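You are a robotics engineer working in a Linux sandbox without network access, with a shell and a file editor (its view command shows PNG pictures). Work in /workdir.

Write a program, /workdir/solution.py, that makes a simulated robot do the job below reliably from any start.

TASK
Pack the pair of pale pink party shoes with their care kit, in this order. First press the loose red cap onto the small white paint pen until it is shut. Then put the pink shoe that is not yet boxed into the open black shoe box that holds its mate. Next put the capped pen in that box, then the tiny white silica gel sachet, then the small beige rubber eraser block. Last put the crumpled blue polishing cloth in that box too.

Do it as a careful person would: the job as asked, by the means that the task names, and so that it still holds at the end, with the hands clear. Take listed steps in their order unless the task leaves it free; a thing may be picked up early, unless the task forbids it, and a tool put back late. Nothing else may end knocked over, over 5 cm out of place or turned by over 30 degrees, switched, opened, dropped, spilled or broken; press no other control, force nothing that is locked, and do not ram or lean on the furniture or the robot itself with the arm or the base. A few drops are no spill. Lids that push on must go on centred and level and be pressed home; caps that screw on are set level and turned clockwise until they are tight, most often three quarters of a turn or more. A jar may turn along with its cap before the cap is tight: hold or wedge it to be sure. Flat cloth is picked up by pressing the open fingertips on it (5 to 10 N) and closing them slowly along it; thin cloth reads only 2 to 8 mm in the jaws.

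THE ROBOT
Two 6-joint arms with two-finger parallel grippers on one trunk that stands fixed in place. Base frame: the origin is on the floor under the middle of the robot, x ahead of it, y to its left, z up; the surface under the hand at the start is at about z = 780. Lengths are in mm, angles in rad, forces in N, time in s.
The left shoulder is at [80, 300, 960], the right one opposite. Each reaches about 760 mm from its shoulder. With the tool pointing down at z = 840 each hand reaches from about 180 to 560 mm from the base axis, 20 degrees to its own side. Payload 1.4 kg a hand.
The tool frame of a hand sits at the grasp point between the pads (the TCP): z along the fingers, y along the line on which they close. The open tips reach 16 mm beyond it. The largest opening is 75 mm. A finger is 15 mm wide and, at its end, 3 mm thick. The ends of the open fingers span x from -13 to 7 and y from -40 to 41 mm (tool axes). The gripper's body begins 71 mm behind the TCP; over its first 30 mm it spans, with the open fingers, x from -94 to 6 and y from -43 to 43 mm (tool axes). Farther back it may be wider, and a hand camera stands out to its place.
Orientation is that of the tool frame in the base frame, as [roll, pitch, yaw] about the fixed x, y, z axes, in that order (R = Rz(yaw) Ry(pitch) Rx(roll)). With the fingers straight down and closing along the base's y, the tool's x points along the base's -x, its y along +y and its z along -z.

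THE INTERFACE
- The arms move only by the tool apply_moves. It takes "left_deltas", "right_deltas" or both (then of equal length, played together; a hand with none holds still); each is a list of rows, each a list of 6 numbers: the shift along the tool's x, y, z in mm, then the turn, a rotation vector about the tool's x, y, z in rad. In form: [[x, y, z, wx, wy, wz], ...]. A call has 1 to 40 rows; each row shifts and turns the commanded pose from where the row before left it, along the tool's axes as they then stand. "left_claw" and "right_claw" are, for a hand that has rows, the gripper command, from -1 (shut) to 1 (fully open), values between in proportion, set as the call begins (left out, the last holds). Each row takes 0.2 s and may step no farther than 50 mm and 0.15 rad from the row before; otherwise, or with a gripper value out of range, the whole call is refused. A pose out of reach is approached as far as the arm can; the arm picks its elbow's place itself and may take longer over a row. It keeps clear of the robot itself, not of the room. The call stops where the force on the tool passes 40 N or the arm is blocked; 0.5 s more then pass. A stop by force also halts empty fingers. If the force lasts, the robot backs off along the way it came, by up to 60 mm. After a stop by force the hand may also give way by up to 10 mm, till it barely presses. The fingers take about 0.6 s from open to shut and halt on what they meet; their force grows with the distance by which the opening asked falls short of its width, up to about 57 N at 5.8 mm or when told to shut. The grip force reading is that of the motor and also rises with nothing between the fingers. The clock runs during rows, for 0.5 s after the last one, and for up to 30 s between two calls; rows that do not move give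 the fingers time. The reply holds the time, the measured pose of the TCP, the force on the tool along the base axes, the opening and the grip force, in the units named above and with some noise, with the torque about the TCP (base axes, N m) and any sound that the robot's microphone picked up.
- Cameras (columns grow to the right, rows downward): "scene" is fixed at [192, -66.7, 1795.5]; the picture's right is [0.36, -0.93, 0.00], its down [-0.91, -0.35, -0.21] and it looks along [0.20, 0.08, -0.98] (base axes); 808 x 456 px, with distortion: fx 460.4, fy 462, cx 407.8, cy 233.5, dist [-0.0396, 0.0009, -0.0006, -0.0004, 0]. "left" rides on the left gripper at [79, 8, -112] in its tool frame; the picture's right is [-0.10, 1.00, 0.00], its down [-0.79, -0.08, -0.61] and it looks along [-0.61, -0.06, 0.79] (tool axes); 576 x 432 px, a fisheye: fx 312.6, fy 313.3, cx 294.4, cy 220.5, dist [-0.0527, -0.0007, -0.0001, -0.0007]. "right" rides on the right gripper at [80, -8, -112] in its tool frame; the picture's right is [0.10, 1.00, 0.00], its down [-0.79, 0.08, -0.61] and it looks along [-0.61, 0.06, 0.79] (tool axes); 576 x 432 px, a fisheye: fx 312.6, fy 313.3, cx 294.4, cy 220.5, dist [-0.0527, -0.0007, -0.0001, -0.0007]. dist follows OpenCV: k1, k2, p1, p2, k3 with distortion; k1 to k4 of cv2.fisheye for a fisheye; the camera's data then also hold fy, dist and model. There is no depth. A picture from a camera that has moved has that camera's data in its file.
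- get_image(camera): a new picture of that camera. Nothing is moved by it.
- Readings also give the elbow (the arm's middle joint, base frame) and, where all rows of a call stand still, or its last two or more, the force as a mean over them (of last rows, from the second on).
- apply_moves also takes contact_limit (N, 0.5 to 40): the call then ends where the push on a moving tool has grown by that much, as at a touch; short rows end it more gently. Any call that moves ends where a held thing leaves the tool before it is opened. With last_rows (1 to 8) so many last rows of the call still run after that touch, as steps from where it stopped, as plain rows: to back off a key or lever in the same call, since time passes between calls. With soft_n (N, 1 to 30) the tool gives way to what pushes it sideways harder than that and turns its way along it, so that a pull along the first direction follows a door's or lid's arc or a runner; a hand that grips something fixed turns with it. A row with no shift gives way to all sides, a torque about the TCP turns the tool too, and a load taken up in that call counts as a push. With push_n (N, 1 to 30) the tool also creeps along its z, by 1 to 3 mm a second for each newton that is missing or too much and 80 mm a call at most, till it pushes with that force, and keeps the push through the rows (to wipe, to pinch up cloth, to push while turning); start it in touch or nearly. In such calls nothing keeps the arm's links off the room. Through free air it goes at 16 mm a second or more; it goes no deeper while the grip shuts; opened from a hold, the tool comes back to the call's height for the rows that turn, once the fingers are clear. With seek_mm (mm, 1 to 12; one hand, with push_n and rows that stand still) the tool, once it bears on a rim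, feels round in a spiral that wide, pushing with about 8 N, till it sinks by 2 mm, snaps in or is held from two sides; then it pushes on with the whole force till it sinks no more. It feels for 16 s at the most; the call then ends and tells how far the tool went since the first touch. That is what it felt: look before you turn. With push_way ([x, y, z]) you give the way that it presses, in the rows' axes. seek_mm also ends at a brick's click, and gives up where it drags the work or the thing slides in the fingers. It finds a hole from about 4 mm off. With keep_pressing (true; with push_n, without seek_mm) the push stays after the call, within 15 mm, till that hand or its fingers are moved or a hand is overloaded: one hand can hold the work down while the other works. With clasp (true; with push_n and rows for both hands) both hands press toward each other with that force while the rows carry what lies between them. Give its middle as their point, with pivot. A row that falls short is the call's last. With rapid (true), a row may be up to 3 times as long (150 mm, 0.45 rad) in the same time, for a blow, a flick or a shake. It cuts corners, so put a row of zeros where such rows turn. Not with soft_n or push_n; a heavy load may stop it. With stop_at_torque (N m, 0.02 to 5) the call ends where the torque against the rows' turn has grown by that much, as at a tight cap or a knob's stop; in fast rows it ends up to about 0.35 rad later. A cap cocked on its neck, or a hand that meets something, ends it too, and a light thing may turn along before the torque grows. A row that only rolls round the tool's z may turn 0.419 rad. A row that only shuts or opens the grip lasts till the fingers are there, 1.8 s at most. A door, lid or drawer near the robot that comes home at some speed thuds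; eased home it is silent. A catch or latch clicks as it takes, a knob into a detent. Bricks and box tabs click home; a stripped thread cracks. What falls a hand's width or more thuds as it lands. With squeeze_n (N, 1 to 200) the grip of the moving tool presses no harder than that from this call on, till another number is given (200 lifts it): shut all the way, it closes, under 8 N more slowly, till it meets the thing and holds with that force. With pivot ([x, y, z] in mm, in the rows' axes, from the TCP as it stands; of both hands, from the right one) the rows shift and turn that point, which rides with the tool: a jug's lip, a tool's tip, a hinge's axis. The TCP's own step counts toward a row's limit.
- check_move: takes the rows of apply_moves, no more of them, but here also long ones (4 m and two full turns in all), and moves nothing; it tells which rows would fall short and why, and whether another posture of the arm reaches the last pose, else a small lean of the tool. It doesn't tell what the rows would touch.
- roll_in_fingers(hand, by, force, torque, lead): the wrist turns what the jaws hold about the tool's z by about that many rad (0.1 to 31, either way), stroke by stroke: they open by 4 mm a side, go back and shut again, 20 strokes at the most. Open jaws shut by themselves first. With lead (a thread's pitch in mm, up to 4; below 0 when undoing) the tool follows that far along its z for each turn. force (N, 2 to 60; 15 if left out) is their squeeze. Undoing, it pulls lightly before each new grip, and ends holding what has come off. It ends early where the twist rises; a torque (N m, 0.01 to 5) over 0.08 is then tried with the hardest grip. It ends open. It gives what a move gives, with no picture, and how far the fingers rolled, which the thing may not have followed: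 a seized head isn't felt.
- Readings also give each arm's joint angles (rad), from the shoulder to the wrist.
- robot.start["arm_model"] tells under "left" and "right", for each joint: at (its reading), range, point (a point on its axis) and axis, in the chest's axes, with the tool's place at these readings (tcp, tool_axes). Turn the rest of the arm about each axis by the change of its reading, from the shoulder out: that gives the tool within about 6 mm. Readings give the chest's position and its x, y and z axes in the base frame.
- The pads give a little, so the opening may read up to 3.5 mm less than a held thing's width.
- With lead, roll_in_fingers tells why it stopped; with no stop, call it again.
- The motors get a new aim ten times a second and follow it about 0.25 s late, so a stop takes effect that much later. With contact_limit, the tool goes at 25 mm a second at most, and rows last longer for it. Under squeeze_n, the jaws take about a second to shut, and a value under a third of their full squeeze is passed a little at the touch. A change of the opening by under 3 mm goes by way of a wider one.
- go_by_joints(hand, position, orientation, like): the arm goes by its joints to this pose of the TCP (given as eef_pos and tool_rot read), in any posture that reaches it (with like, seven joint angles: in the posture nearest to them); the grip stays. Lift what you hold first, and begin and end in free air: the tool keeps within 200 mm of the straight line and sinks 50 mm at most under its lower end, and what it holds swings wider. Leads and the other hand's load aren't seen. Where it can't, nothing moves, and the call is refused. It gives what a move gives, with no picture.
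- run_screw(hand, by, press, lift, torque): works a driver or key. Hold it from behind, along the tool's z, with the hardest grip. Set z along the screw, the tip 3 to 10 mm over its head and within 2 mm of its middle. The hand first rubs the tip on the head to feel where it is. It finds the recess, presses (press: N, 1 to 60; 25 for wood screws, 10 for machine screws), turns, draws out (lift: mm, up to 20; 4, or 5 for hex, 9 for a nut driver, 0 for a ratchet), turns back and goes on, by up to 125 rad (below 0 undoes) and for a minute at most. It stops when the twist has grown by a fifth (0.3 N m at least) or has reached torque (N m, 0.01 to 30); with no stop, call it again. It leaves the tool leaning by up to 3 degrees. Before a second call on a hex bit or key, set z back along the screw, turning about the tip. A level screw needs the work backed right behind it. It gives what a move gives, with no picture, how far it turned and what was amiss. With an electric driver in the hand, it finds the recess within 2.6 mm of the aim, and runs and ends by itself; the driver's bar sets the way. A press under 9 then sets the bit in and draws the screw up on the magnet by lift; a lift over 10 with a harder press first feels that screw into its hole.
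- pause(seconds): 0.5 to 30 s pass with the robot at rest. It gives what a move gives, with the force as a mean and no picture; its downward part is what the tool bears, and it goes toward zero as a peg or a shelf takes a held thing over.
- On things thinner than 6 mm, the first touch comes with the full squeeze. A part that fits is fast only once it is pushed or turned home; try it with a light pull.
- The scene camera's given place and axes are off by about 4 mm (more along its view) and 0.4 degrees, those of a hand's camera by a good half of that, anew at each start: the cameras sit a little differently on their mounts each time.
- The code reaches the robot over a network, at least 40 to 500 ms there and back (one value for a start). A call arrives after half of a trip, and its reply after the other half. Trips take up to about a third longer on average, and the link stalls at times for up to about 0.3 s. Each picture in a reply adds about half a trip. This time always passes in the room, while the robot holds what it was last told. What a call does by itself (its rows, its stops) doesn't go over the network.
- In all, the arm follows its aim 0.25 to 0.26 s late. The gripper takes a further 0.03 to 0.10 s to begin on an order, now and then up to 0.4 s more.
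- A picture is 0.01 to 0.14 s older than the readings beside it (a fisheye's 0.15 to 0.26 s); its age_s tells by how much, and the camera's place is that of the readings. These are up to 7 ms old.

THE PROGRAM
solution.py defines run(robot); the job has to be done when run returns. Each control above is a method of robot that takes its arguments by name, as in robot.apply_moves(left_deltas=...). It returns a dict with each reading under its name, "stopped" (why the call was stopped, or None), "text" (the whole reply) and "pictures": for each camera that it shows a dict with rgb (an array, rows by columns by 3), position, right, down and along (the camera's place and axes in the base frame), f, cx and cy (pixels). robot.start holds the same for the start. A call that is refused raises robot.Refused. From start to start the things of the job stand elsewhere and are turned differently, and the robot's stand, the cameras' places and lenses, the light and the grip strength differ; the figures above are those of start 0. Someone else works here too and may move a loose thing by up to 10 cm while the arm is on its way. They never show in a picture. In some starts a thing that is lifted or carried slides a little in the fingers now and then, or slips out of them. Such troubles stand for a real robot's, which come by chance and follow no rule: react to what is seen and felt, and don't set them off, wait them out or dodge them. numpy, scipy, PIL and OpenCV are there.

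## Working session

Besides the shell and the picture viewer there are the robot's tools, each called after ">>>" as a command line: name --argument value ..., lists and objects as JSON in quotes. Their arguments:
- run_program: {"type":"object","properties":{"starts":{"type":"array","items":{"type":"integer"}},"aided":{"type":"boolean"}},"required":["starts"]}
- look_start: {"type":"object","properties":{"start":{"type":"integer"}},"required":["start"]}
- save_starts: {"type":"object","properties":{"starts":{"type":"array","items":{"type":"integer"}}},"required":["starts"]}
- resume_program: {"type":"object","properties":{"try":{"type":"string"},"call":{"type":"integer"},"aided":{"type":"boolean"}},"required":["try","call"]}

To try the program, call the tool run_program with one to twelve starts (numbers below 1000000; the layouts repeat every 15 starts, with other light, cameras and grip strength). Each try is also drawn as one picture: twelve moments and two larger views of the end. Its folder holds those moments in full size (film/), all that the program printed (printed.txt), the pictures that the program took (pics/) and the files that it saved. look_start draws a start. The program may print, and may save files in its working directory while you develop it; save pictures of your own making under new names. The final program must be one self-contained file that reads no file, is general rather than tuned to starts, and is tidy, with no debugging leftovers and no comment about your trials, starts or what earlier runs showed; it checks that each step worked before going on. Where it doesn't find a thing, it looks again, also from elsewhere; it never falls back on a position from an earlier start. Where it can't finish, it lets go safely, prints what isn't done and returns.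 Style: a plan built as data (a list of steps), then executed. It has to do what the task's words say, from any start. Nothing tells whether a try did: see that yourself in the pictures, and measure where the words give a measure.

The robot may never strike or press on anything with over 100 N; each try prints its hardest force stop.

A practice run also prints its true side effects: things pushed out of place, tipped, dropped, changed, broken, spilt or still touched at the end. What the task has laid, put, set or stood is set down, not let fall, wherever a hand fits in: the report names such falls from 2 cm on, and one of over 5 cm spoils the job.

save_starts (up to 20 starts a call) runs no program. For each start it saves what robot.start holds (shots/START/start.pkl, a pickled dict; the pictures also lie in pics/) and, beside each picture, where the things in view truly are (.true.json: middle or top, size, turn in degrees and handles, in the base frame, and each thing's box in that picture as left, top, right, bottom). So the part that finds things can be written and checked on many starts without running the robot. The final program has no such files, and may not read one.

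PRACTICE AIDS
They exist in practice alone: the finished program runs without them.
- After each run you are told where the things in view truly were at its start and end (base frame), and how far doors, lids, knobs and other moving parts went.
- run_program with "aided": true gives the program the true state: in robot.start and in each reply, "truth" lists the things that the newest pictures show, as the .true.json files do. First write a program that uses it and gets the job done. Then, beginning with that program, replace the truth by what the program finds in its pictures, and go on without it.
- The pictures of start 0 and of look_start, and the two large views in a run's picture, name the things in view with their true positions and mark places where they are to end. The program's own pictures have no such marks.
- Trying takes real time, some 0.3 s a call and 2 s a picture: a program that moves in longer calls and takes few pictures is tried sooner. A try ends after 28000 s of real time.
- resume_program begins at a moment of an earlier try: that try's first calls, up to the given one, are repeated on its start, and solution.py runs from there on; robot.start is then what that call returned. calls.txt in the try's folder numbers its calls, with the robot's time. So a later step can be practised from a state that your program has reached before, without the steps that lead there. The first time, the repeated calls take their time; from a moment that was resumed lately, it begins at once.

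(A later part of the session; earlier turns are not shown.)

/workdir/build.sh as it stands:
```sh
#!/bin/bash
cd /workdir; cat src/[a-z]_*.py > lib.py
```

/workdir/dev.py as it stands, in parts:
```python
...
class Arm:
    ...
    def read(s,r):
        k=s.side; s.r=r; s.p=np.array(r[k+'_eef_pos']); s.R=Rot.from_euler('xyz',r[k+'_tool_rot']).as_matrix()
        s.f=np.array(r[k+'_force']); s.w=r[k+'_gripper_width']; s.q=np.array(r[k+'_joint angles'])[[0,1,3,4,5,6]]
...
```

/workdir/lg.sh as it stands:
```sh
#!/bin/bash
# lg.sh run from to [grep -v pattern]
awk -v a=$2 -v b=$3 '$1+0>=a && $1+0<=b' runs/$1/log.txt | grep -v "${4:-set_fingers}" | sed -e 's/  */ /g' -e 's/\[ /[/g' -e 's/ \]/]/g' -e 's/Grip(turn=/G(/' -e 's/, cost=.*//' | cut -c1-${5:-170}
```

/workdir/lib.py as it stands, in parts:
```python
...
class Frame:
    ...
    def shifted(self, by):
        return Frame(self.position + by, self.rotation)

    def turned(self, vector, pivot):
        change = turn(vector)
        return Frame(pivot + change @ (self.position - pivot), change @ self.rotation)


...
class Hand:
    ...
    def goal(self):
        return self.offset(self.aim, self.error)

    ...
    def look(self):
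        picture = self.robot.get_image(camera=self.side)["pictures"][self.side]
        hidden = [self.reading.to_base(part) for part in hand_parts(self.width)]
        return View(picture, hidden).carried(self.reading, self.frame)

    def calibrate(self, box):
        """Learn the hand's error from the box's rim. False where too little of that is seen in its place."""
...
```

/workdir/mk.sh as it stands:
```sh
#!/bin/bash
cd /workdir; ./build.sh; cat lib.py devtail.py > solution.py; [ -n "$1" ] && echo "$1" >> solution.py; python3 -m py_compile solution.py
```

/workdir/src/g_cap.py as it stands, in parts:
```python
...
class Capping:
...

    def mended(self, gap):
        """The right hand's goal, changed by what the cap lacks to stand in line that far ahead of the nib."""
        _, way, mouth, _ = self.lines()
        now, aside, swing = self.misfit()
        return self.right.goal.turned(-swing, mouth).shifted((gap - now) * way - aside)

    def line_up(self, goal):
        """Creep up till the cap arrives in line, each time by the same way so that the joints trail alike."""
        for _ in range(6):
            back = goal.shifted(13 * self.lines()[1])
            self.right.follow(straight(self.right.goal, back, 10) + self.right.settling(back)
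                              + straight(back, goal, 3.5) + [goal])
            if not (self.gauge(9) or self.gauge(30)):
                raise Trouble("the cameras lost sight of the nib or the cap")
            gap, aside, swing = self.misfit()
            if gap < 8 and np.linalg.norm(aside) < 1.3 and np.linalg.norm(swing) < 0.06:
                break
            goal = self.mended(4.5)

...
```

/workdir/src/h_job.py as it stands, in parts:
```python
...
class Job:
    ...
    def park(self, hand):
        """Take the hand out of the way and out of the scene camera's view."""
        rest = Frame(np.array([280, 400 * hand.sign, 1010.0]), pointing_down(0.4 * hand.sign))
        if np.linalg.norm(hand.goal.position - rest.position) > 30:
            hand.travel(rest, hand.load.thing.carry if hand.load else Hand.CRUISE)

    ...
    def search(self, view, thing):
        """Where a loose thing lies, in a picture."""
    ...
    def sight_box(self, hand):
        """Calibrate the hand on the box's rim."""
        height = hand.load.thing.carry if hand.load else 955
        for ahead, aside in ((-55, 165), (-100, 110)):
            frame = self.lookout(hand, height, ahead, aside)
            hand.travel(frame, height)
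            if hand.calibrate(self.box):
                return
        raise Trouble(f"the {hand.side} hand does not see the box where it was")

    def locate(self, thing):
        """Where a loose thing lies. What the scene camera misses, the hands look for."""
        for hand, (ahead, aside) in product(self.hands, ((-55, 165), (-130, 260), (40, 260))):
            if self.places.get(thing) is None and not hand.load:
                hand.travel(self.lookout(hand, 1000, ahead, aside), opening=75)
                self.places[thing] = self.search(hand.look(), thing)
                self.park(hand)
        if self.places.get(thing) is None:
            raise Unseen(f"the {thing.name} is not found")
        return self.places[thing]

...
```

```bash
cd /workdir; python3 mock.py 0 2 5 2>&1 | tail -45; ./mk.sh "RESUME=('022_start39',23); STEPS=[0]; TRIES=4"
```

```text
start 0
  grip cap right [304.3 177.2 812.9] [40. 25.  0.] w (9, 17) cost 4
  grip pen left [344.2 197.2 796. ] [ 2.3 -0.   0. ] w (8, 15) cost 0
  grip shoe right [ 404.5 -175.4  840. ] [ 5. 28.  0.] w (46, 69) cost 0
       shoe [ 4. 40.  3.] 178.0
  grip capped pen left [337.8 197.  797. ] [ 2.3 14.   0. ] w (8, 15) cost 0
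       spot [ 0.  -9.3 55. ] [-101.   14.    0.] 0.6s
  grip sachet left [537. 250. 797.] [-16.9  14.    0. ] w (15, 27) cost 1
       spot [-97.1  58.7  58.4] [-101.   14.    0.] 0.9s
  grip eraser left [504.2 188.5 797. ] [-19.7  14.    0. ] w (34, 45) cost 0
       spot [-97.1  52.5  65.1] [-101.   14.    0.] 0.5s
  grip cloth right [ 652.8 -167.   796.4] [ 0. 37.  0.] w (0.8, 45) cost 4
       spot [ -9.1 -13.   68.2] [55.8 37.   0. ] 0.1s
  time 323 calls 134 pics 31 cpu 23
start 2
  grip cap right [369.3 124.9 812.9] [40. 25.  0.] w (9, 17) cost 4
  grip pen left [409.2 145.  796. ] [ 2.2 -0.   0. ] w (8, 15) cost 0
  grip shoe right [ 359.  -200.5  840. ] [-10.2  10.    0. ] w (46, 69) cost 0
       shoe [ 4.  37.3  3. ] -2.0
  grip capped pen left [402.8 144.8 797. ] [ 2.2 14.   0. ] w (8, 15) cost 0
       spot [ 6.1 27.8 55.5] [-100.5   14.    15. ] 0.5s
  grip sachet left [582.6 251.5 797. ] [11.6 14.  -0. ] w (15, 27) cost 0
       spot [  0.  -46.3  59.5] [-85.5  26.   15. ] 0.7s
  grip eraser left [571.6 146.3 797. ] [-0.2 14.   0. ] w (34, 45) cost 0
       spot [97.1 -3.1 62.8] [  4.5  38.  -15. ] 1.0s
  grip cloth right [ 693.8 -227.8  795.6] [-15.  45.   0.] w (0.8, 45) cost 6
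       spot [ 39.3 -13.   68.6] [61.1 45.   0. ] 0.1s
  time 306 calls 133 pics 31 cpu 22
start 5
  grip cap right [308.3 157.4 812.9] [40. 25.  0.] w (9, 17) cost 4
  grip pen left [348.  177.5 796. ] [ 2.9 -0.   0. ] w (8, 15) cost 0
  grip shoe right [ 420.8 -201.2  840. ] [ 2.4 28.   0. ] w (46, 69) cost 6
       shoe [ 4.  40.1  3. ] 179.0
  grip capped pen left [341.6 177.2 797. ] [ 2.9 14.   0. ] w (8, 15) cost 0
       spot [ -6.1 -15.4  55.5] [-102.1   14.     0. ] 0.5s
  grip sachet left [570.3 314.1 797. ] [-1.7 14.   0. ] w (36, 50) cost 19
       spot [-91.1  52.5  63. ] [-102.1   14.     0. ] 0.6s
  grip eraser left [449.8 180.4 797. ] [-125.9   14.     0. ] w (34, 45) cost 0
       spot [-97.1  52.5  67. ] [-102.1   14.     0. ] 0.6s
  grip cloth right [ 653.6 -188.   796.7] [ 0. 32.  0.] w (0.8, 45) cost 3
       spot [-15.1 -13.   69.2] [38.5 32.  -0. ] 0.1s
  time 332 calls 136 pics 31 cpu 23
```

>>> resume_program --try "022_start39" --call 23 --aided true

```text
start 39: the program ran to its end; ended at 259 s after 95 calls; force stops 0; side effects: none; picture: runs/026_start39/film.png
truly, at the start (base frame, mm): paint pen middle [345.0, 188.0, 786.0], turned -88.0 degrees; right party shoe middle [344.0, -153.0, 834.0], turned 88.0 degrees; open shoe box top [411.0, -7.0, 783.0], turned -92.0 degrees; silica gel sachet middle [585.0, 283.0, 781.0], turned -39.0 degrees; crepe eraser middle [525.0, 199.0, 788.0], turned -23.0 degrees; polishing cloth middle [700.0, -157.0, 788.0], its own corners [[702.0, -78.0, 803.0], [617.0, -189.0, 781.0], [664.0, -202.0, 791.0], [763.0, -151.0, 799.0]], 94% lying open; shoe brush middle [372.0, -328.0, 796.0], turned 20.0 degrees; worn insole middle [398.0, -363.0, 790.0], its own corners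 [[316.0, -345.0, 793.0], [298.0, -389.0, 790.0], [489.0, -353.0, 791.0], [494.0, -335.0, 786.0]], 100% lying open; pink right shoe ankle chain middle [388.0, -185.0, 827.0], turned to 0.0 degrees (shut -70.0, open 70.0); short end of the ankle strap middle [445.0, -168.0, 866.0]; suede brush middle [464.0, -386.0, 790.0], turned 16.0 degrees; foam half insole middle [503.0, -246.0, 784.0], its own corners [[454.0, -213.0, 784.0], [434.0, -250.0, 784.0], [555.0, -281.0, 784.0], [569.0, -243.0, 784.0]], 100% lying open; ankle strap middle [412.0, -133.0, 841.0]; pen cap middle [310.0, 171.0, 796.0], turned -90.0 degrees; hollow toe form middle [291.0, -151.0, 801.0], turned 88.0 degrees; shoe box lid middle [382.0, -514.0, 850.0], turned -95.0 degrees
truly, at the end (base frame, mm): paint pen middle [339.0, 185.0, 787.0], turned 95.0 degrees; right party shoe middle [344.0, -153.0, 834.0], turned 88.0 degrees; open shoe box top [411.0, -7.0, 783.0], turned -92.0 degrees; silica gel sachet middle [585.0, 283.0, 781.0], turned -39.0 degrees; crepe eraser middle [525.0, 199.0, 788.0], turned -23.0 degrees; polishing cloth middle [700.0, -157.0, 788.0], its own corners [[702.0, -78.0, 803.0], [617.0, -189.0, 781.0], [664.0, -202.0, 791.0], [763.0, -151.0, 799.0]], 94% lying open; lid of the front GOLD EU 36 box middle [339.0, 552.0, 938.0], turned -89.0 degrees; shoe box middle [339.0, 552.0, 910.0], turned -89.0 degrees; shoe box lid middle [382.0, -514.0, 850.0], turned -95.0 degrees; shoe box lid middle [335.0, 548.0, 850.0], turned -92.0 degrees; worn insole middle [398.0, -363.0, 790.0], its own corners [[316.0, -345.0, 793.0], [298.0, -389.0, 790.0], [489.0, -353.0, 791.0], [494.0, -335.0, 786.0]], 100% lying open; shoe box middle [382.0, -514.0, 822.0], turned -95.0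 degrees; shoe brush middle [372.0, -328.0, 796.0], turned 20.0 degrees; shoe box middle [335.0, 548.0, 822.0], turned -92.0 degrees; pink right shoe ankle chain middle [388.0, -185.0, 827.0], turned to 0.0 degrees (shut -70.0, open 70.0); suede brush middle [464.0, -386.0, 790.0], turned 16.0 degrees
truly, parts that move: pink right shoe ankle chain turns from -70 (shut) to 70 (open) degrees: 0 at the start, 0 to 0 on the way, 0 at the end; pink left shoe ankle chain turns from -70 (shut) to 70 (open) degrees: 0 at the start, 0 to 0 on the way, 0 at the end
press the cap onto the pen: the cap is not where it was seen
Done: press the cap onto the pen
```

```bash
cd /workdir; ./lg.sh 026_start39 32 130 "set_fingers\|survey\| move \| place \| travel "; ./mk.sh "RESUME=('021_start27',26); STEPS=[0]; TRIES=4"
```

```text
 32 67.8 choose_grip cap right cost 8 G(0, lean=25, width=(9, 17)
 35 78.6 confirm (330 154 0d s0.89) -> None
 35 78.6 confirm None None
 35 78.6 choose_grip cap right cost 43 G(0, lean=14, width=(9, 17)
 38 87.4 confirm (328 163 113d s0.87) -> (312 179 114d s0.83)
 38 87.4 confirm (314 175 114d s0.70) rise 7.6
 40 90.4 confirm (314 175 114d s0.70) -> (312 178 114d s0.84)
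 40 90.4 confirm (314 174 114d s0.68) rise 8.2
 43 95.9 touch_down above goal -3.7
 46 101.2 T cap [319 151 811 -157 89] 
 47 101.2 hollowness -0.00
 47 101.2 choose_lay (310 -240 280d s0.00)
 48 112.4 T cap [329 -136 949 67 86] 
 49 117.5 T cap [310 -233 809 12 93] 
 50 119.3 T cap [309 -234 787 12 93] 
 50 119.3 release cap [313.1 -237.9 783.2]
 51 120.9 T cap [308 -234 786 10 90] 
 52 123.1 choose_grip cap right cost 2 G(180, lean=0, width=(9, 17)
 55 133.9 confirm (310 -240 280d s0.00) -> (306 -228 -83d s0.89)
 55 133.9 confirm (305 -226 -80d s0.77) rise -5.5
 57 137.1 confirm (305 -226 -80d s0.77) -> (305 -229 -85d s0.87)
 57 137.1 confirm (304 -228 -80d s0.76) rise -4.8
 60 142.6 touch_down above goal 1.2
 63 147.7 T cap [305 -237 813 10 90] 
 64 147.7 hollowness 0.38
 65 152.0 T cap [329 -92 979 -66 64] 
 65 152.0 choose_grip pen left cost 16 G(180, lean=0, width=(8, 15)
 67 155.7 calibrate l True [358.2 170.6 954.8] [-2.7 6.2 -0.7] [2.5 -0.2 0.7]
 70 160.6 confirm (345 189 -178d s0.77) -> (341 186 -177d s0.99)
 72 163.7 confirm (341 186 -177d s0.99) -> (340 186 -177d s1.01)
 76 170.3 touch_down above goal -3.8
 77 172.5 T pen [340 182 786 93 90] 
 79 175.4 T pen [334 185 815 96 89] 
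 80 181.6 T pen [442 155 944 -142 55] 
 81 184.1 T pen [445 156 941 -141 54] 
 82 190.7 T cap [448 49 1020 -159 51] 
 83 192.7 T cap [447 93 980 -158 50] 
 85 192.7 gauge True gap 10.8 aside 7.7 swing 4.0 shift [4.6 13.3 -18.] nib [49.9 0.1 8.5]
 86 196.8 T cap [443 98 981 -160 54] 
 88 196.8 gauge True gap 7.3 aside 2.0 swing 3.0 shift [4.8 13. -18.1] nib [49.8 0.2 8.5]
 89 200.9 T cap [442 101 982 -157 54] 
 91 200.9 gauge True gap 6.0 aside 3.4 swing 6.2 shift [2.2 12.6 -18.] nib [49.8 0. 8.5]
 92 205.0 T cap [446 103 979 -162 55] 
 94 205.0 gauge True gap 3.4 aside 4.3 swing 5.3 shift [4.9 13.5 -16.9] nib [49.6 0. 8.5]
 95 209.1 T cap [441 100 977 -158 54] 
 97 209.1 gauge True gap 4.1 aside 4.9 swing 5.0 shift [2.6 12.4 -17.9] nib [49.8 -0. 8.5]
 98 213.2 T cap [444 104 984 -161 54] 
 100 213.2 gauge True gap 5.2 aside 4.9 swing 5.6 shift [5.1 13.6 -17.4] nib [49.7 0. 8.5]
 101 217.3 T cap [443 100 977 -158 53] 
 103 217.3 gauge True gap 3.9 aside 4.6 swing 5.4 shift [2.4 12.6 -18.2] nib [49.8 -0.1 8.5]
 104 219.8 T cap [445 105 973 -159 53] 
 105 220.9 bear gap -5.4 aside 2.8 swing 4.6 F [2.3 6.5]
 106 224.6 T cap [443 112 972 -158 54] 
 106 224.6 bear gap -11.0 aside 3.0 swing 5.6 F [3.6 6.3]
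 107 228.2 T pen [441 151 946 -141 53] 
 107 228.2 T cap [442 117 971 -157 54] 
 107 228.2 bear gap -22.5 aside 2.8 swing 6.6 F [5.6 2.9]
 107 228.2 slide_on True gap -22.5 aside 2.8 swing 6.6 shift [2.4 12.6 -18.2] nib [49.8 -0.1 8.5]
 108 231.8 !! apply_moves None ['heard: snap']
 108 231.8 bear gap -34.0 aside 5.3 swing 7.6 F [13.9 14.2]
 109 234.1 bear gap -20.9 aside 1.8 swing 6.0 F [4.1 1.4]
 109 234.1 press True gap -20.9 aside 1.8 swing 6.0 shift [2.4 12.6 -18.2] nib [49.8 -0.1 8.5]
 113 249.6 T pen [339 184 810 94 90] 
 113 249.6 T cap [299 181 810 94 90] 
 114 251.4 T pen [339 184 787 94 90] 
 114 251.4 T cap [298 181 788 94 90] 
 114 251.4 release pen [339.3 185.1 781.5]
 118 259.3 >> Done: press the cap onto the pen
```

>>> resume_program --try "021_start27" --call 26 --aided true

```text
start 27: the program ran to its end; ended at 345 s after 113 calls; force stops 0; side effects: none; picture: runs/027_start27/film.png
truly, at the start (base frame, mm): paint pen middle [345.0, 138.0, 786.0], turned -88.0 degrees; right party shoe middle [365.0, -221.0, 834.0], turned -103.0 degrees; open shoe box top [411.0, -57.0, 783.0], turned -92.0 degrees; silica gel sachet middle [476.0, 290.0, 781.0], turned 101.0 degrees; crepe eraser middle [518.0, 121.0, 788.0], turned 138.0 degrees; polishing cloth middle [700.0, -207.0, 788.0], its own corners [[702.0, -128.0, 803.0], [617.0, -239.0, 781.0], [664.0, -252.0, 791.0], [763.0, -201.0, 799.0]], 94% lying open; shoe brush middle [372.0, -378.0, 796.0], turned 20.0 degrees; hollow toe form middle [417.0, -233.0, 801.0], turned -103.0 degrees; ankle strap middle [295.0, -227.0, 841.0]; foam half insole middle [503.0, -296.0, 784.0], its own corners [[454.0, -263.0, 784.0], [434.0, -300.0, 784.0], [555.0, -331.0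, 784.0], [569.0, -293.0, 784.0]], 100% lying open; pink right shoe ankle chain middle [328.0, -181.0, 827.0], turned to 0.0 degrees (shut -70.0, open 70.0); worn insole middle [398.0, -413.0, 790.0], its own corners [[316.0, -395.0, 793.0], [298.0, -439.0, 790.0], [489.0, -403.0, 791.0], [494.0, -385.0, 786.0]], 100% lying open; short end of the ankle strap middle [270.0, -186.0, 866.0]; suede brush middle [464.0, -436.0, 790.0], turned 16.0 degrees; pink left shoe ankle chain middle [355.0, -119.0, 831.0], turned to 0.0 degrees (shut -70.0, open 70.0); ankle strap middle [336.0, -109.0, 847.0]
truly, at the end (base frame, mm): paint pen middle [345.0, 138.0, 786.0], turned -88.0 degrees; right party shoe middle [365.0, -221.0, 834.0], turned -103.0 degrees; open shoe box top [411.0, -57.0, 783.0], turned -92.0 degrees; silica gel sachet middle [476.0, 290.0, 781.0], turned 101.0 degrees; crepe eraser middle [518.0, 121.0, 788.0], turned 138.0 degrees; polishing cloth middle [700.0, -207.0, 788.0], its own corners [[702.0, -128.0, 803.0], [617.0, -239.0, 781.0], [664.0, -252.0, 791.0], [763.0, -201.0, 799.0]], 94% lying open; lid of the front GOLD EU 36 box middle [339.0, 502.0, 938.0], turned -89.0 degrees; shoe box middle [339.0, 502.0, 910.0], turned -89.0 degrees; shoe box lid middle [335.0, 498.0, 850.0], turned -92.0 degrees; shoe box middle [335.0, 498.0, 822.0], turned -92.0 degrees; worn insole middle [398.0, -413.0, 790.0], its own corners [[316.0, -395.0, 793.0], [298.0, -439.0, 790.0], [489.0, -403.0, 791.0], [494.0, -385.0, 786.0]], 100% lying open; shoe box lid middle [382.0, -564.0, 850.0], turned -95.0 degrees; ankle strap middle [295.0, -227.0, 841.0]; shoe brush middle [372.0, -378.0, 796.0], turned 20.0 degrees; short end of the ankle strap middle [270.0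, -186.0, 866.0]; shoe box middle [382.0, -564.0, 822.0], turned -95.0 degrees
truly, parts that move: pink right shoe ankle chain turns from -70 (shut) to 70 (open) degrees: 0 at the start, 0 to 0 on the way, 0 at the end; pink left shoe ankle chain turns from -70 (shut) to 70 (open) degrees: 0 at the start, 0 to 0 on the way, 0 at the end
press the cap onto the pen: the cap is not where it was seen
press the cap onto the pen: the cap is not where it was seen
press the cap onto the pen: the cap is not where it was seen
press the cap onto the pen: the cap is not where it was seen
FAILED: press the cap onto the pen
```

```bash
cd /workdir; ./lg.sh 027_start27 26 75 "set_fingers\|survey\| move \| place " | head -40; ls runs/027_start27/pics/*.png | head -16 | tr '\n' ' '; python3 - <<'EOF'
import cv2,numpy as np,glob
fs=sorted(glob.glob('runs/027_start27/pics/*_left.png'))[:3]+sorted(glob.glob('runs/027_start27/pics/*_right.png'))[:1]
ims=[cv2.imread(f) for f in fs]
cv2.imwrite('view/a.png',np.vstack([np.hstack(ims[:2]),np.hstack(ims[2:])]))
EOF
for r in runs/022_start4[0-7] runs/021_start2[2-6]; do echo $r $(grep " gauge True" $r/log.txt | sed 's/.*aside \([0-9.]*\) swing \([0-9.]*\).*/\1\/\2/'); done
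```

```text
 27 64.4 T cap [410 38 786 94 90] 
 27 64.4 travel l [347.3 123.9 998.1] lag [2.7 0.7 -1.9] [-0.2 0.4 -0.1] w 75.0
 29 69.5 travel l [284.2 401. 1007.3] lag [4.2 1. -2.7] [0.2 0.8 -0.3] w 75.0
 30 73.2 travel l [290.7 211.9 997.3] lag [4.5 -0.1 -2.7] [0.1 0.7 -0.1] w 75.0
 32 77.7 travel l [282.1 399.7 1007.7] lag [2.1 -0.3 -2.3] [0.3 0.4 -0.1] w 75.0
 33 81.0 travel l [426.8 213. 998.5] lag [1.9 -1.1 -1.5] [-0. 0. -0.4] w 75.0
 35 85.1 travel l [285.7 399.5 1008.3] lag [5.7 -0.5 -1.7] [0.2 0.8 -0.3] w 75.0
 36 88.6 travel r [345.2 -214.5 1001.] lag [-2.9 0.6 1.] [0.2 -0.2 -0.] w 75.0
 38 92.8 travel r [282.9 -400.2 1009.9] lag [2.9 -0.2 -0.1] [-0.1 0.3 -0.2] w 75.0
 39 95.6 travel r [271.4 -308.9 1000.6] lag [1.2 -1.1 0.6] [0.1 0.4 -0.4] w 75.0
 41 99.0 travel r [278.8 -400. 1009.1] lag [-1.2 0. -0.9] [-0.2 0. 0.4] w 75.0
 42 101.8 travel r [416.4 -312.8 1000.4] lag [0.2 -0.6 0.4] [0.1 -0.2 -0.2] w 75.0
 44 105.2 travel r [279.9 -401.5 1010.9] lag [-0.1 -1.5 0.9] [-0.2 0.4 0.4] w 75.0
 44 105.2 >> press the cap onto the pen: the cap is not where it was seen
 50 117.8 travel l [346.3 124.8 1000.] lag [1.7 1.6 0.] [-0.2 0.3 -0.3] w 75.0
 52 122.9 travel l [284.9 401. 1008.1] lag [4.9 1. -1.9] [0.2 0.8 -0.1] w 75.0
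 53 126.6 travel l [290.1 212.6 997.] lag [3.9 0.6 -3.] [-0.1 0.9 0.1] w 75.0
 55 131.1 travel l [282.3 400.5 1007.3] lag [2.3 0.5 -2.7] [0.3 0.5 -0.1] w 75.0
 56 134.4 travel l [428.8 213.6 999.5] lag [3.9 -0.5 -0.5] [-0. -0.1 -0.2] w 75.0
 58 138.5 travel l [285.6 399.6 1007.6] lag [5.6 -0.4 -2.4] [0.1 0.9 -0.2] w 75.0
 59 142.0 travel r [345.7 -217.1 1000.4] lag [-2.4 -2. 0.4] [0.2 -0.1 -0.1] w 75.0
 61 146.3 travel r [281.5 -401.6 1008.2] lag [1.5 -1.6 -1.8] [0.1 0.3 0.] w 75.0
 62 149.0 travel r [271.6 -308. 1000.] lag [1.4 -0.2 -0.] [0.1 0.2 -0.4] w 75.0
 64 152.4 travel r [278.4 -400.6 1009.] lag [-1.6 -0.6 -1.] [-0.2 0.1 0.5] w 75.0
 65 155.2 travel r [416.8 -313.8 1002.9] lag [0.6 -1.6 2.9] [0.2 -0.5 -0.6] w 75.0
 67 158.6 travel r [282.1 -401.3 1008.8] lag [2.1 -1.3 -1.2] [0. 0.2 0.2] w 75.0
 68 162.9 travel l [346. 122.3 997.8] lag [1.4 -0.9 -2.2] [-0.1 0.4 -0.3] w 75.0
 70 168.2 travel l [283.3 400.2 1008.6] lag [3.3 0.2 -1.4] [0.1 0.9 -0.] w 75.0
 70 168.2 choose_grip cap right cost 280 G(0, lean=14, width=(9, 17)
 71 173.6 T mate [403 -95 838 -97 0] 
 71 173.6 travel r [414.9 25.8 872.3] lag [0.8 2. 5.3] [0.8 -0.5 0.1] w 75.0
 73 176.3 confirm (416 24 -2d s0.79) -> None
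 73 176.3 confirm None None
 73 176.3 >> press the cap onto the pen: the cap is not where it was seen
runs/027_start27/pics/035_scene.png runs/027_start27/pics/037_left.png runs/027_start27/pics/042_left.png runs/027_start27/pics/046_left.png runs/027_start27/pics/050_right.png runs/027_start27/pics/054_right.png runs/027_start27/pics/058_right.png runs/027_start27/pics/065_scene.png runs/027_start27/pics/068_left.png runs/027_start27/pics/072_left.png runs/027_start27/pics/076_left.png runs/027_start27/pics/080_right.png runs/027_start27/pics/083_right.png runs/027_start27/pics/087_right.png runs/027_start27/pics/091_left.png runs/027_start27/pics/096_right.png runs/022_start40 24.5/0.9 1.8/1.8 2.7/0.5 4.5/1.0 1.4/0.9 0.3/0.3
runs/022_start41 9.8/1.3 0.5/1.7
runs/022_start42 26.3/0.6 5.9/3.1 2.9/0.6 0.9/1.3
runs/022_start43 10.0/1.1 2.7/5.3 0.4/1.7
runs/022_start44 2.9/0.4 1.6/1.6 0.7/1.4
runs/022_start47 11.6/1.1 0.5/1.4
runs/021_start22 14.3/0.7 2.0/3.8 1.0/0.6
runs/021_start23 14.6/1.3 1.1/1.2
runs/021_start24 17.4/1.0 3.0/4.0 0.9/0.4
runs/021_start25 20.6/0.6 1.7/3.0 0.8/0.9
runs/021_start26 11.1/3.6 0.1/0.9
```

View /workdir/view/a.png

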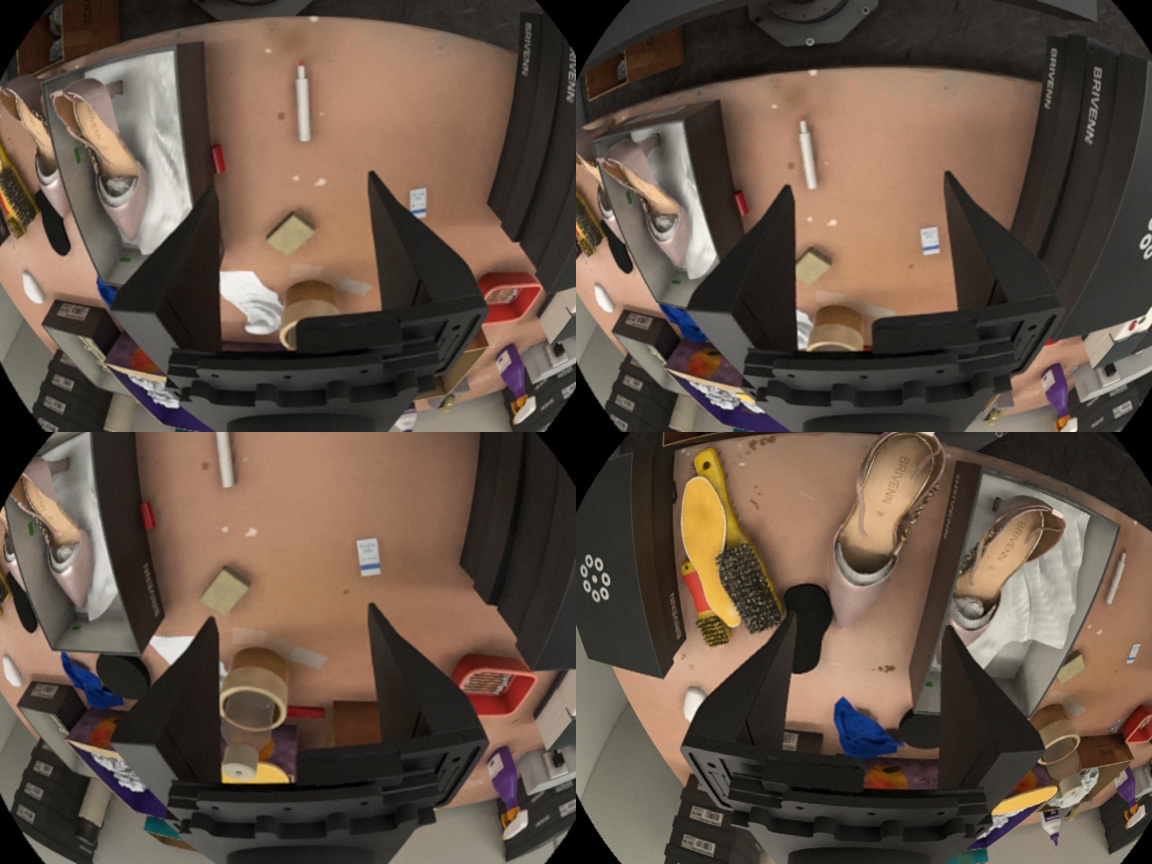

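```bash
cd /workdir; python3 - <<'EOF'
def sub(path, old, new, count=1):
    s=open(path).read(); assert s.count(old)>=1, (path, old); open(path,'w').write(s.replace(old,new,count))
sub('src/h_job.py','''                self.places[thing] = self.search(hand.look(), thing)
                self.park(hand)
''','''                hand.calibrate(self.box)
                self.places[thing] = self.search(hand.look(), thing)
''')
sub('src/g_cap.py','''    def mended(self, gap):
        """The right hand's goal, changed by what the cap lacks to stand in line that far ahead of the nib."""''','''    def mended(self, gap, share=1.0):
        """The right hand's goal, changed by a share of what the cap lacks to stand in line that far from the nib."""''')
sub('src/g_cap.py','self.right.goal.turned(-swing, mouth).shifted((gap - now) * way - aside)','self.right.goal.turned(-share * swing, mouth).shifted(share * ((gap - now) * way - aside))')
sub('src/g_cap.py','''        for _ in range(6):
            back''','''        for share in (0.9, 0.7, 0.6, 0.5, 0.5, 0.5):
            back''')
sub('src/g_cap.py','goal = self.mended(4.5)','goal = self.mended(4.5, share)')
EOF
./mk.sh "RESUME=('021_start27',26); STEPS=[0]; TRIES=4"
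```

```text
(no output)
```

>>> resume_program --try "021_start27" --call 26 --aided true

```text
start 27: the program ran to its end; ended at 513 s after 195 calls; force stops 0; side effects: none; picture: runs/028_start27/film.png
truly, at the start (base frame, mm): paint pen middle [345.0, 138.0, 786.0], turned -88.0 degrees; right party shoe middle [365.0, -221.0, 834.0], turned -103.0 degrees; open shoe box top [411.0, -57.0, 783.0], turned -92.0 degrees; silica gel sachet middle [476.0, 290.0, 781.0], turned 101.0 degrees; crepe eraser middle [518.0, 121.0, 788.0], turned 138.0 degrees; polishing cloth middle [700.0, -207.0, 788.0], its own corners [[702.0, -128.0, 803.0], [617.0, -239.0, 781.0], [664.0, -252.0, 791.0], [763.0, -201.0, 799.0]], 94% lying open; shoe brush middle [372.0, -378.0, 796.0], turned 20.0 degrees; hollow toe form middle [417.0, -233.0, 801.0], turned -103.0 degrees; ankle strap middle [295.0, -227.0, 841.0]; foam half insole middle [503.0, -296.0, 784.0], its own corners [[454.0, -263.0, 784.0], [434.0, -300.0, 784.0], [555.0, -331.0, 784.0], [569.0, -293.0, 784.0]], 100% lying open; pink right shoe ankle chain middle [328.0, -181.0, 827.0], turned to 0.0 degrees (shut -70.0, open 70.0); worn insole middle [398.0, -413.0, 790.0], its own corners [[316.0, -395.0, 793.0], [298.0, -439.0, 790.0], [489.0, -403.0, 791.0], [494.0, -385.0, 786.0]], 100% lying open; short end of the ankle strap middle [270.0, -186.0, 866.0]; suede brush middle [464.0, -436.0, 790.0], turned 16.0 degrees; pink left shoe ankle chain middle [355.0, -119.0, 831.0], turned to 0.0 degrees (shut -70.0, open 70.0); ankle strap middle [336.0, -109.0, 847.0]
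truly, at the end (base frame, mm): paint pen middle [345.0, 136.0, 787.0], turned -102.0 degrees; right party shoe middle [365.0, -221.0, 834.0], turned -103.0 degrees; open shoe box top [413.0, -66.0, 783.0], turned -91.0 degrees; silica gel sachet middle [476.0, 290.0, 781.0], turned 101.0 degrees; crepe eraser middle [518.0, 121.0, 788.0], turned 138.0 degrees; polishing cloth middle [700.0, -207.0, 788.0], its own corners [[702.0, -128.0, 803.0], [617.0, -239.0, 781.0], [664.0, -252.0, 791.0], [763.0, -201.0, 799.0]], 94% lying open; lid of the front GOLD EU 36 box middle [339.0, 502.0, 938.0], turned -89.0 degrees; shoe box middle [339.0, 502.0, 910.0], turned -89.0 degrees; shoe box lid middle [335.0, 498.0, 850.0], turned -92.0 degrees; shoe box lid middle [382.0, -564.0, 850.0], turned -95.0 degrees; worn insole middle [398.0, -413.0, 790.0], its own corners [[316.0, -395.0, 793.0], [298.0, -439.0, 790.0], [489.0, -403.0, 791.0], [494.0, -385.0, 786.0]], 100% lying open; shoe box middle [335.0, 498.0, 822.0], turned -92.0 degrees; ankle strap middle [295.0, -227.0, 841.0]; shoe brush middle [372.0, -378.0, 796.0], turned 20.0 degrees; short end of the ankle strap middle [270.0, -186.0, 866.0]; shoe box middle [382.0, -564.0, 822.0], turned -95.0 degrees
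truly, parts that move: pink right shoe ankle chain turns from -70 (shut) to 70 (open) degrees: 0 at the start, 0 to 0 on the way, 0 at the end; pink left shoe ankle chain turns from -70 (shut) to 70 (open) degrees: 0 at the start, 0 to 7 on the way, 5.8 at the end
press the cap onto the pen: the cap is not where it was seen
press the cap onto the pen: the cap is not in the fingers, which read 0.0 mm
press the cap onto the pen: the cap is not in the fingers, which read 0.0 mm
Done: press the cap onto the pen
```

```bash
cd /workdir; ./lg.sh 028_start27 26 200 "set_fingers\|survey\| move \| travel " | head -120
```

```text
 27 64.4 T cap [410 38 786 94 90] 
 28 64.4 calibrate l True [344.3 137. 996.3] [-2.8 13.4 -1.5] [2.4 2.4 -4.6]
 31 68.2 calibrate l True [288.3 207.3 997.2] [-3.4 10. -1.3] [2.4 2.4 -4.2]
 34 72.3 calibrate l True [418.8 211.6 1000.5] [-10.6 8.9 0.1] [2.5 2. -4.9]
 36 77.2 T mate [403 -95 838 -97 0] 
 37 77.2 calibrate r True [343. -215.8 1000.2] [-9.6 1.2 0.1] [1.7 -0.2 -1.8]
 40 81.2 calibrate r True [269.6 -301.8 1000.6] [-9.4 7.2 -0.] [1.4 0.2 -2.]
 43 85.5 calibrate r True [414.3 -313.6 1002.3] [-10.3 6.4 0.9] [1.7 -0. -1.8]
 44 85.5 >> press the cap onto the pen: the cap is not where it was seen
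 53 105.5 calibrate l True [365.5 121. 997.9] [-5.3 14.1 -0.4] [2.4 1.8 -4.8]
 56 109.6 calibrate l True [288.7 207.6 997.1] [-5.3 10.2 0.1] [2.3 2. -4.4]
 59 113.7 calibrate l True [417.5 211.7 999.7] [-15.9 8.9 1.7] [2. 1.6 -5.4]
 62 118.7 calibrate r True [346. -220.8 1000.] [-9.9 1.4 0.7] [1.7 -0.2 -1.8]
 65 122.9 calibrate r True [272.5 -301.7 999.5] [-9.3 7. 0.7] [1.5 0.3 -2.]
 68 127.2 calibrate r True [415. -311.7 1001.9] [-10.2 6.2 1.2] [1.7 -0.1 -1.9]
 71 131.1 calibrate l True [366.2 125.3 998.] [-6.2 13.9 1.4] [2.3 1.5 -5.]
 72 131.1 choose_grip cap left cost 372 G(90, lean=38, width=(26, 35)
 75 143.3 place l [410. 49.2 860.6] lag [1.9 0.3 -5.7] [0.2 0.7 -0.1] w 75.0
 76 143.3 confirm (408 43 -176d s0.84) -> (406 32 -175d s0.57)
 76 143.3 confirm (407 42 -176d s0.75) rise 11.1
 77 147.0 T box [411 -60 783 -92 0] 
 77 147.0 place l [407.6 49.2 833.7] lag [0.8 0.8 -3.6] [0.3 0.5 -0.3] w 75.0
 78 147.0 confirm (407 42 -176d s0.75) -> (405 31 -175d s0.61)
 78 147.0 confirm (407 40 -176d s0.75) rise 9.2
 79 150.5 T mate [404 -99 838 -97 0] 
 79 150.5 place l [407.1 48. 814.8] lag [1. 1.5 -2.7] [0.1 0.3 -0.] w 47.1
 80 152.2 T box [412 -64 783 -92 0] 
 81 153.7 T mate [405 -102 838 -97 0] 
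 82 155.2 touch_down above goal -5.0
 83 157.7 T cap [417 36 787 93 90] 
 85 161.2 T cap [410 40 812 91 88] 
 85 161.2 choose_lay (370 100 180d s0.00)
 86 165.0 T cap [374 92 799 88 90] 
 87 167.1 T cap [376 92 787 88 90] 
 87 167.1 release cap [373.3 99.2 787.1]
 89 171.6 T cap [372 92 786 91 90] 
 89 171.6 choose_grip cap right cost 6 G(180, lean=10, width=(9, 17)
 92 187.1 place r [369.2 93.8 867.] lag [-1. 0.1 0.2] [-0.2 -0. 0.2] w 75.0
 93 187.1 confirm (370 100 180d s0.00) -> (367 112 -179d s0.83)
 93 187.1 confirm (366 111 -179d s0.72) rise 2.7
 94 191.0 place r [369.3 108.9 824.6] lag [-1.9 -2.4 -4.9] [-0.6 0.4 0.] w 75.0
 95 191.0 confirm (366 111 -179d s0.72) -> (367 111 179d s0.82)
 95 191.0 confirm (367 111 181d s0.64) rise 1.1
 96 194.7 place r [374. 111.6 811.8] lag [1.4 0.3 1.9] [0.2 -0. 0.] w 29.1
 98 197.9 touch_down above goal 2.5
 99 201.4 T cap [364 100 786 56 90] 
 100 202.8 >> press the cap onto the pen: the cap is not in the fingers, which read 0.0 mm
 103 210.2 T cap [362 98 786 49 90] 
 106 216.9 choose_grip cap right cost 6 G(20, lean=25, width=(9, 17)
 108 228.2 place r [351.8 105.6 881.7] lag [0.2 -0.9 -1.2] [-0.1 0.1 0.2] w 74.6
 109 228.2 confirm (356 108 0d s0.76) -> None
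 109 228.2 confirm None None
 109 228.2 choose_grip cap right cost 9 G(180, lean=10, width=(9, 17)
 111 236.2 place r [362.1 94.1 864.6] lag [-0.1 -1.9 -2.2] [-0.1 0.1 0.1] w 74.6
 112 236.2 confirm (363 106 138d s0.91) -> (357 111 140d s0.89)
 112 236.2 confirm (356 111 139d s0.75) rise 1.9
 113 239.9 place r [360.2 107.1 829.4] lag [0. -0.8 0.7] [-0. 0. -0.] w 74.6
 114 239.9 confirm (356 111 139d s0.75) -> (357 111 142d s0.79)
 114 239.9 confirm (357 110 139d s0.70) rise 0.3
 115 243.4 place r [361.9 107.9 809.6] lag [1.2 1.2 0.5] [0.3 -0.1 0.3] w 28.7
 117 246.6 T cap [362 99 786 52 90] 
 117 246.6 touch_down above goal 5.8
 118 250.1 T cap [367 103 787 50 92] 
 120 253.6 T cap [362 96 808 50 92] 
 121 253.6 hollowness 0.04
 121 253.6 choose_lay (310 100 340d s0.00)
 122 260.7 T cap [322 86 818 71 92] 
 123 262.8 T cap [321 86 794 71 92] 
 123 262.8 release cap [312.9 102.1 784.4]
 124 264.7 T cap [321 81 786 67 90] 
 125 267.2 choose_grip cap right cost 4 G(180, lean=0, width=(9, 17)
 127 278.5 place r [303.9 101.6 864.5] lag [0.5 -0.8 -1.5] [-0.2 0.1 0.2] w 74.6
 128 278.5 confirm (310 100 340d s0.00) -> (298 99 -24d s0.92)
 128 278.5 confirm (300 99 -24d s0.80) rise 2.8
 129 282.2 place r [293.7 100.5 827.2] lag [0.5 -1.2 -1.6] [-0.2 0.2 0.1] w 74.6
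 130 282.2 confirm (300 99 -24d s0.80) -> (298 100 -24d s0.90)
 130 282.2 confirm (299 99 -23d s0.80) rise 2.0
 131 285.8 place r [293. 101.8 809.4] lag [0.9 -0.2 -0.6] [0.1 -0.1 0.] w 28.9
 133 289.1 touch_down above goal 1.3
 134 292.8 T cap [341 82 786 -131 90] 
 135 294.2 >> press the cap onto the pen: the cap is not in the fingers, which read 0.0 mm
 142 314.2 choose_grip cap right cost 8 G(0, lean=25, width=(9, 17)
 144 326.3 place r [330.9 91.8 883.3] lag [1.1 -0.5 0.4] [-0. -0. 0.2] w 74.9
 145 326.3 confirm (335 92 0d s0.77) -> None
 145 326.3 confirm None None
 145 326.3 choose_grip cap right cost 25 G(0, lean=6, width=(9, 17)
 147 336.9 place r [342.7 87.7 864.4] lag [0.4 -1.1 -2.1] [-0.1 0.1 0.] w 74.9
 148 336.9 confirm (342 90 139d s0.89) -> (318 103 139d s0.88)
 148 336.9 confirm (320 101 139d s0.79) rise 3.4
 149 340.8 place r [322.4 99.6 831.4] lag [1.3 -0.8 1.4] [-0.1 0.2 0.1] w 74.9
 150 340.8 confirm (320 101 139d s0.79) -> (317 103 139d s0.90)
 150 340.8 confirm (319 101 139d s0.78) rise 3.2
 151 344.3 place r [321.3 99.3 813.8] lag [1.2 -0.9 2.1] [-0. -0.1 -0.1] w 29.1
 154 349.0 touch_down above goal -0.9
 157 355.8 T cap [340 79 808 -132 90] 
 158 355.8 hollowness 0.28
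 158 355.8 choose_lay (310 -300 200d s0.00)
 159 368.2 T cap [318 -307 811 111 88] 
 160 370.2 T cap [318 -307 788 111 88] 
 160 370.2 release cap [313.6 -298.7 779.8]
 161 372.3 T cap [318 -314 786 100 90] 
 162 374.8 T cap [315 -313 786 97 90] 
 162 374.8 choose_grip cap right cost 0 G(180, lean=0, width=(9, 17)
 164 380.5 place r [317.1 -297.9 864.7] lag [0.5 -0.3 -1.3] [-0.1 0.1 -0.] w 75.0
 165 380.5 confirm (310 -300 200d s0.00) -> (310 -303 -173d s0.93)
 165 380.5 confirm (311 -302 -173d s0.73) rise -4.1
 166 384.4 place r [318.3 -302. 819.3] lag [0.4 -0.4 -2.6] [-0.1 0.3 0.3] w 75.0
 167 384.4 confirm (311 -302 -173d s0.73) -> (310 -305 -176d s0.88)
 167 384.4 confirm (312 -305 -173d s0.73) rise -3.7
 168 387.9 place r [319.4 -304.3 803.7] lag [0.9 -0.6 -0.6] [0. -0.1 0.2] w 41.0
 170 391.1 touch_down above goal 0.6
 171 395.4 T cap [314 -312 787 101 90] 
 173 398.8 T cap [306 -312 812 98 91] 
 174 398.8 hollowness 0.63
 175 403.5 T cap [333 -102 970 163 68] 
 175 403.5 choose_grip pen left cost 0 G(180, lean=0, width=(8, 15)
 177 410.6 place l [348.1 146.5 863.9] lag [1.4 1. -2.1] [0. 0.4 -0.3] w 75.0
 178 410.6 confirm (347 146 -177d s0.76) -> (341 143 -177d s1.00)
 179 414.3 place l [340.6 145. 821.4] lag [-0.4 2.3 -4.6] [0.2 0.7 -0.6] w 75.0
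 180 414.3 confirm (341 143 -177d s1.00) -> (340 142 -178d s0.99)
```

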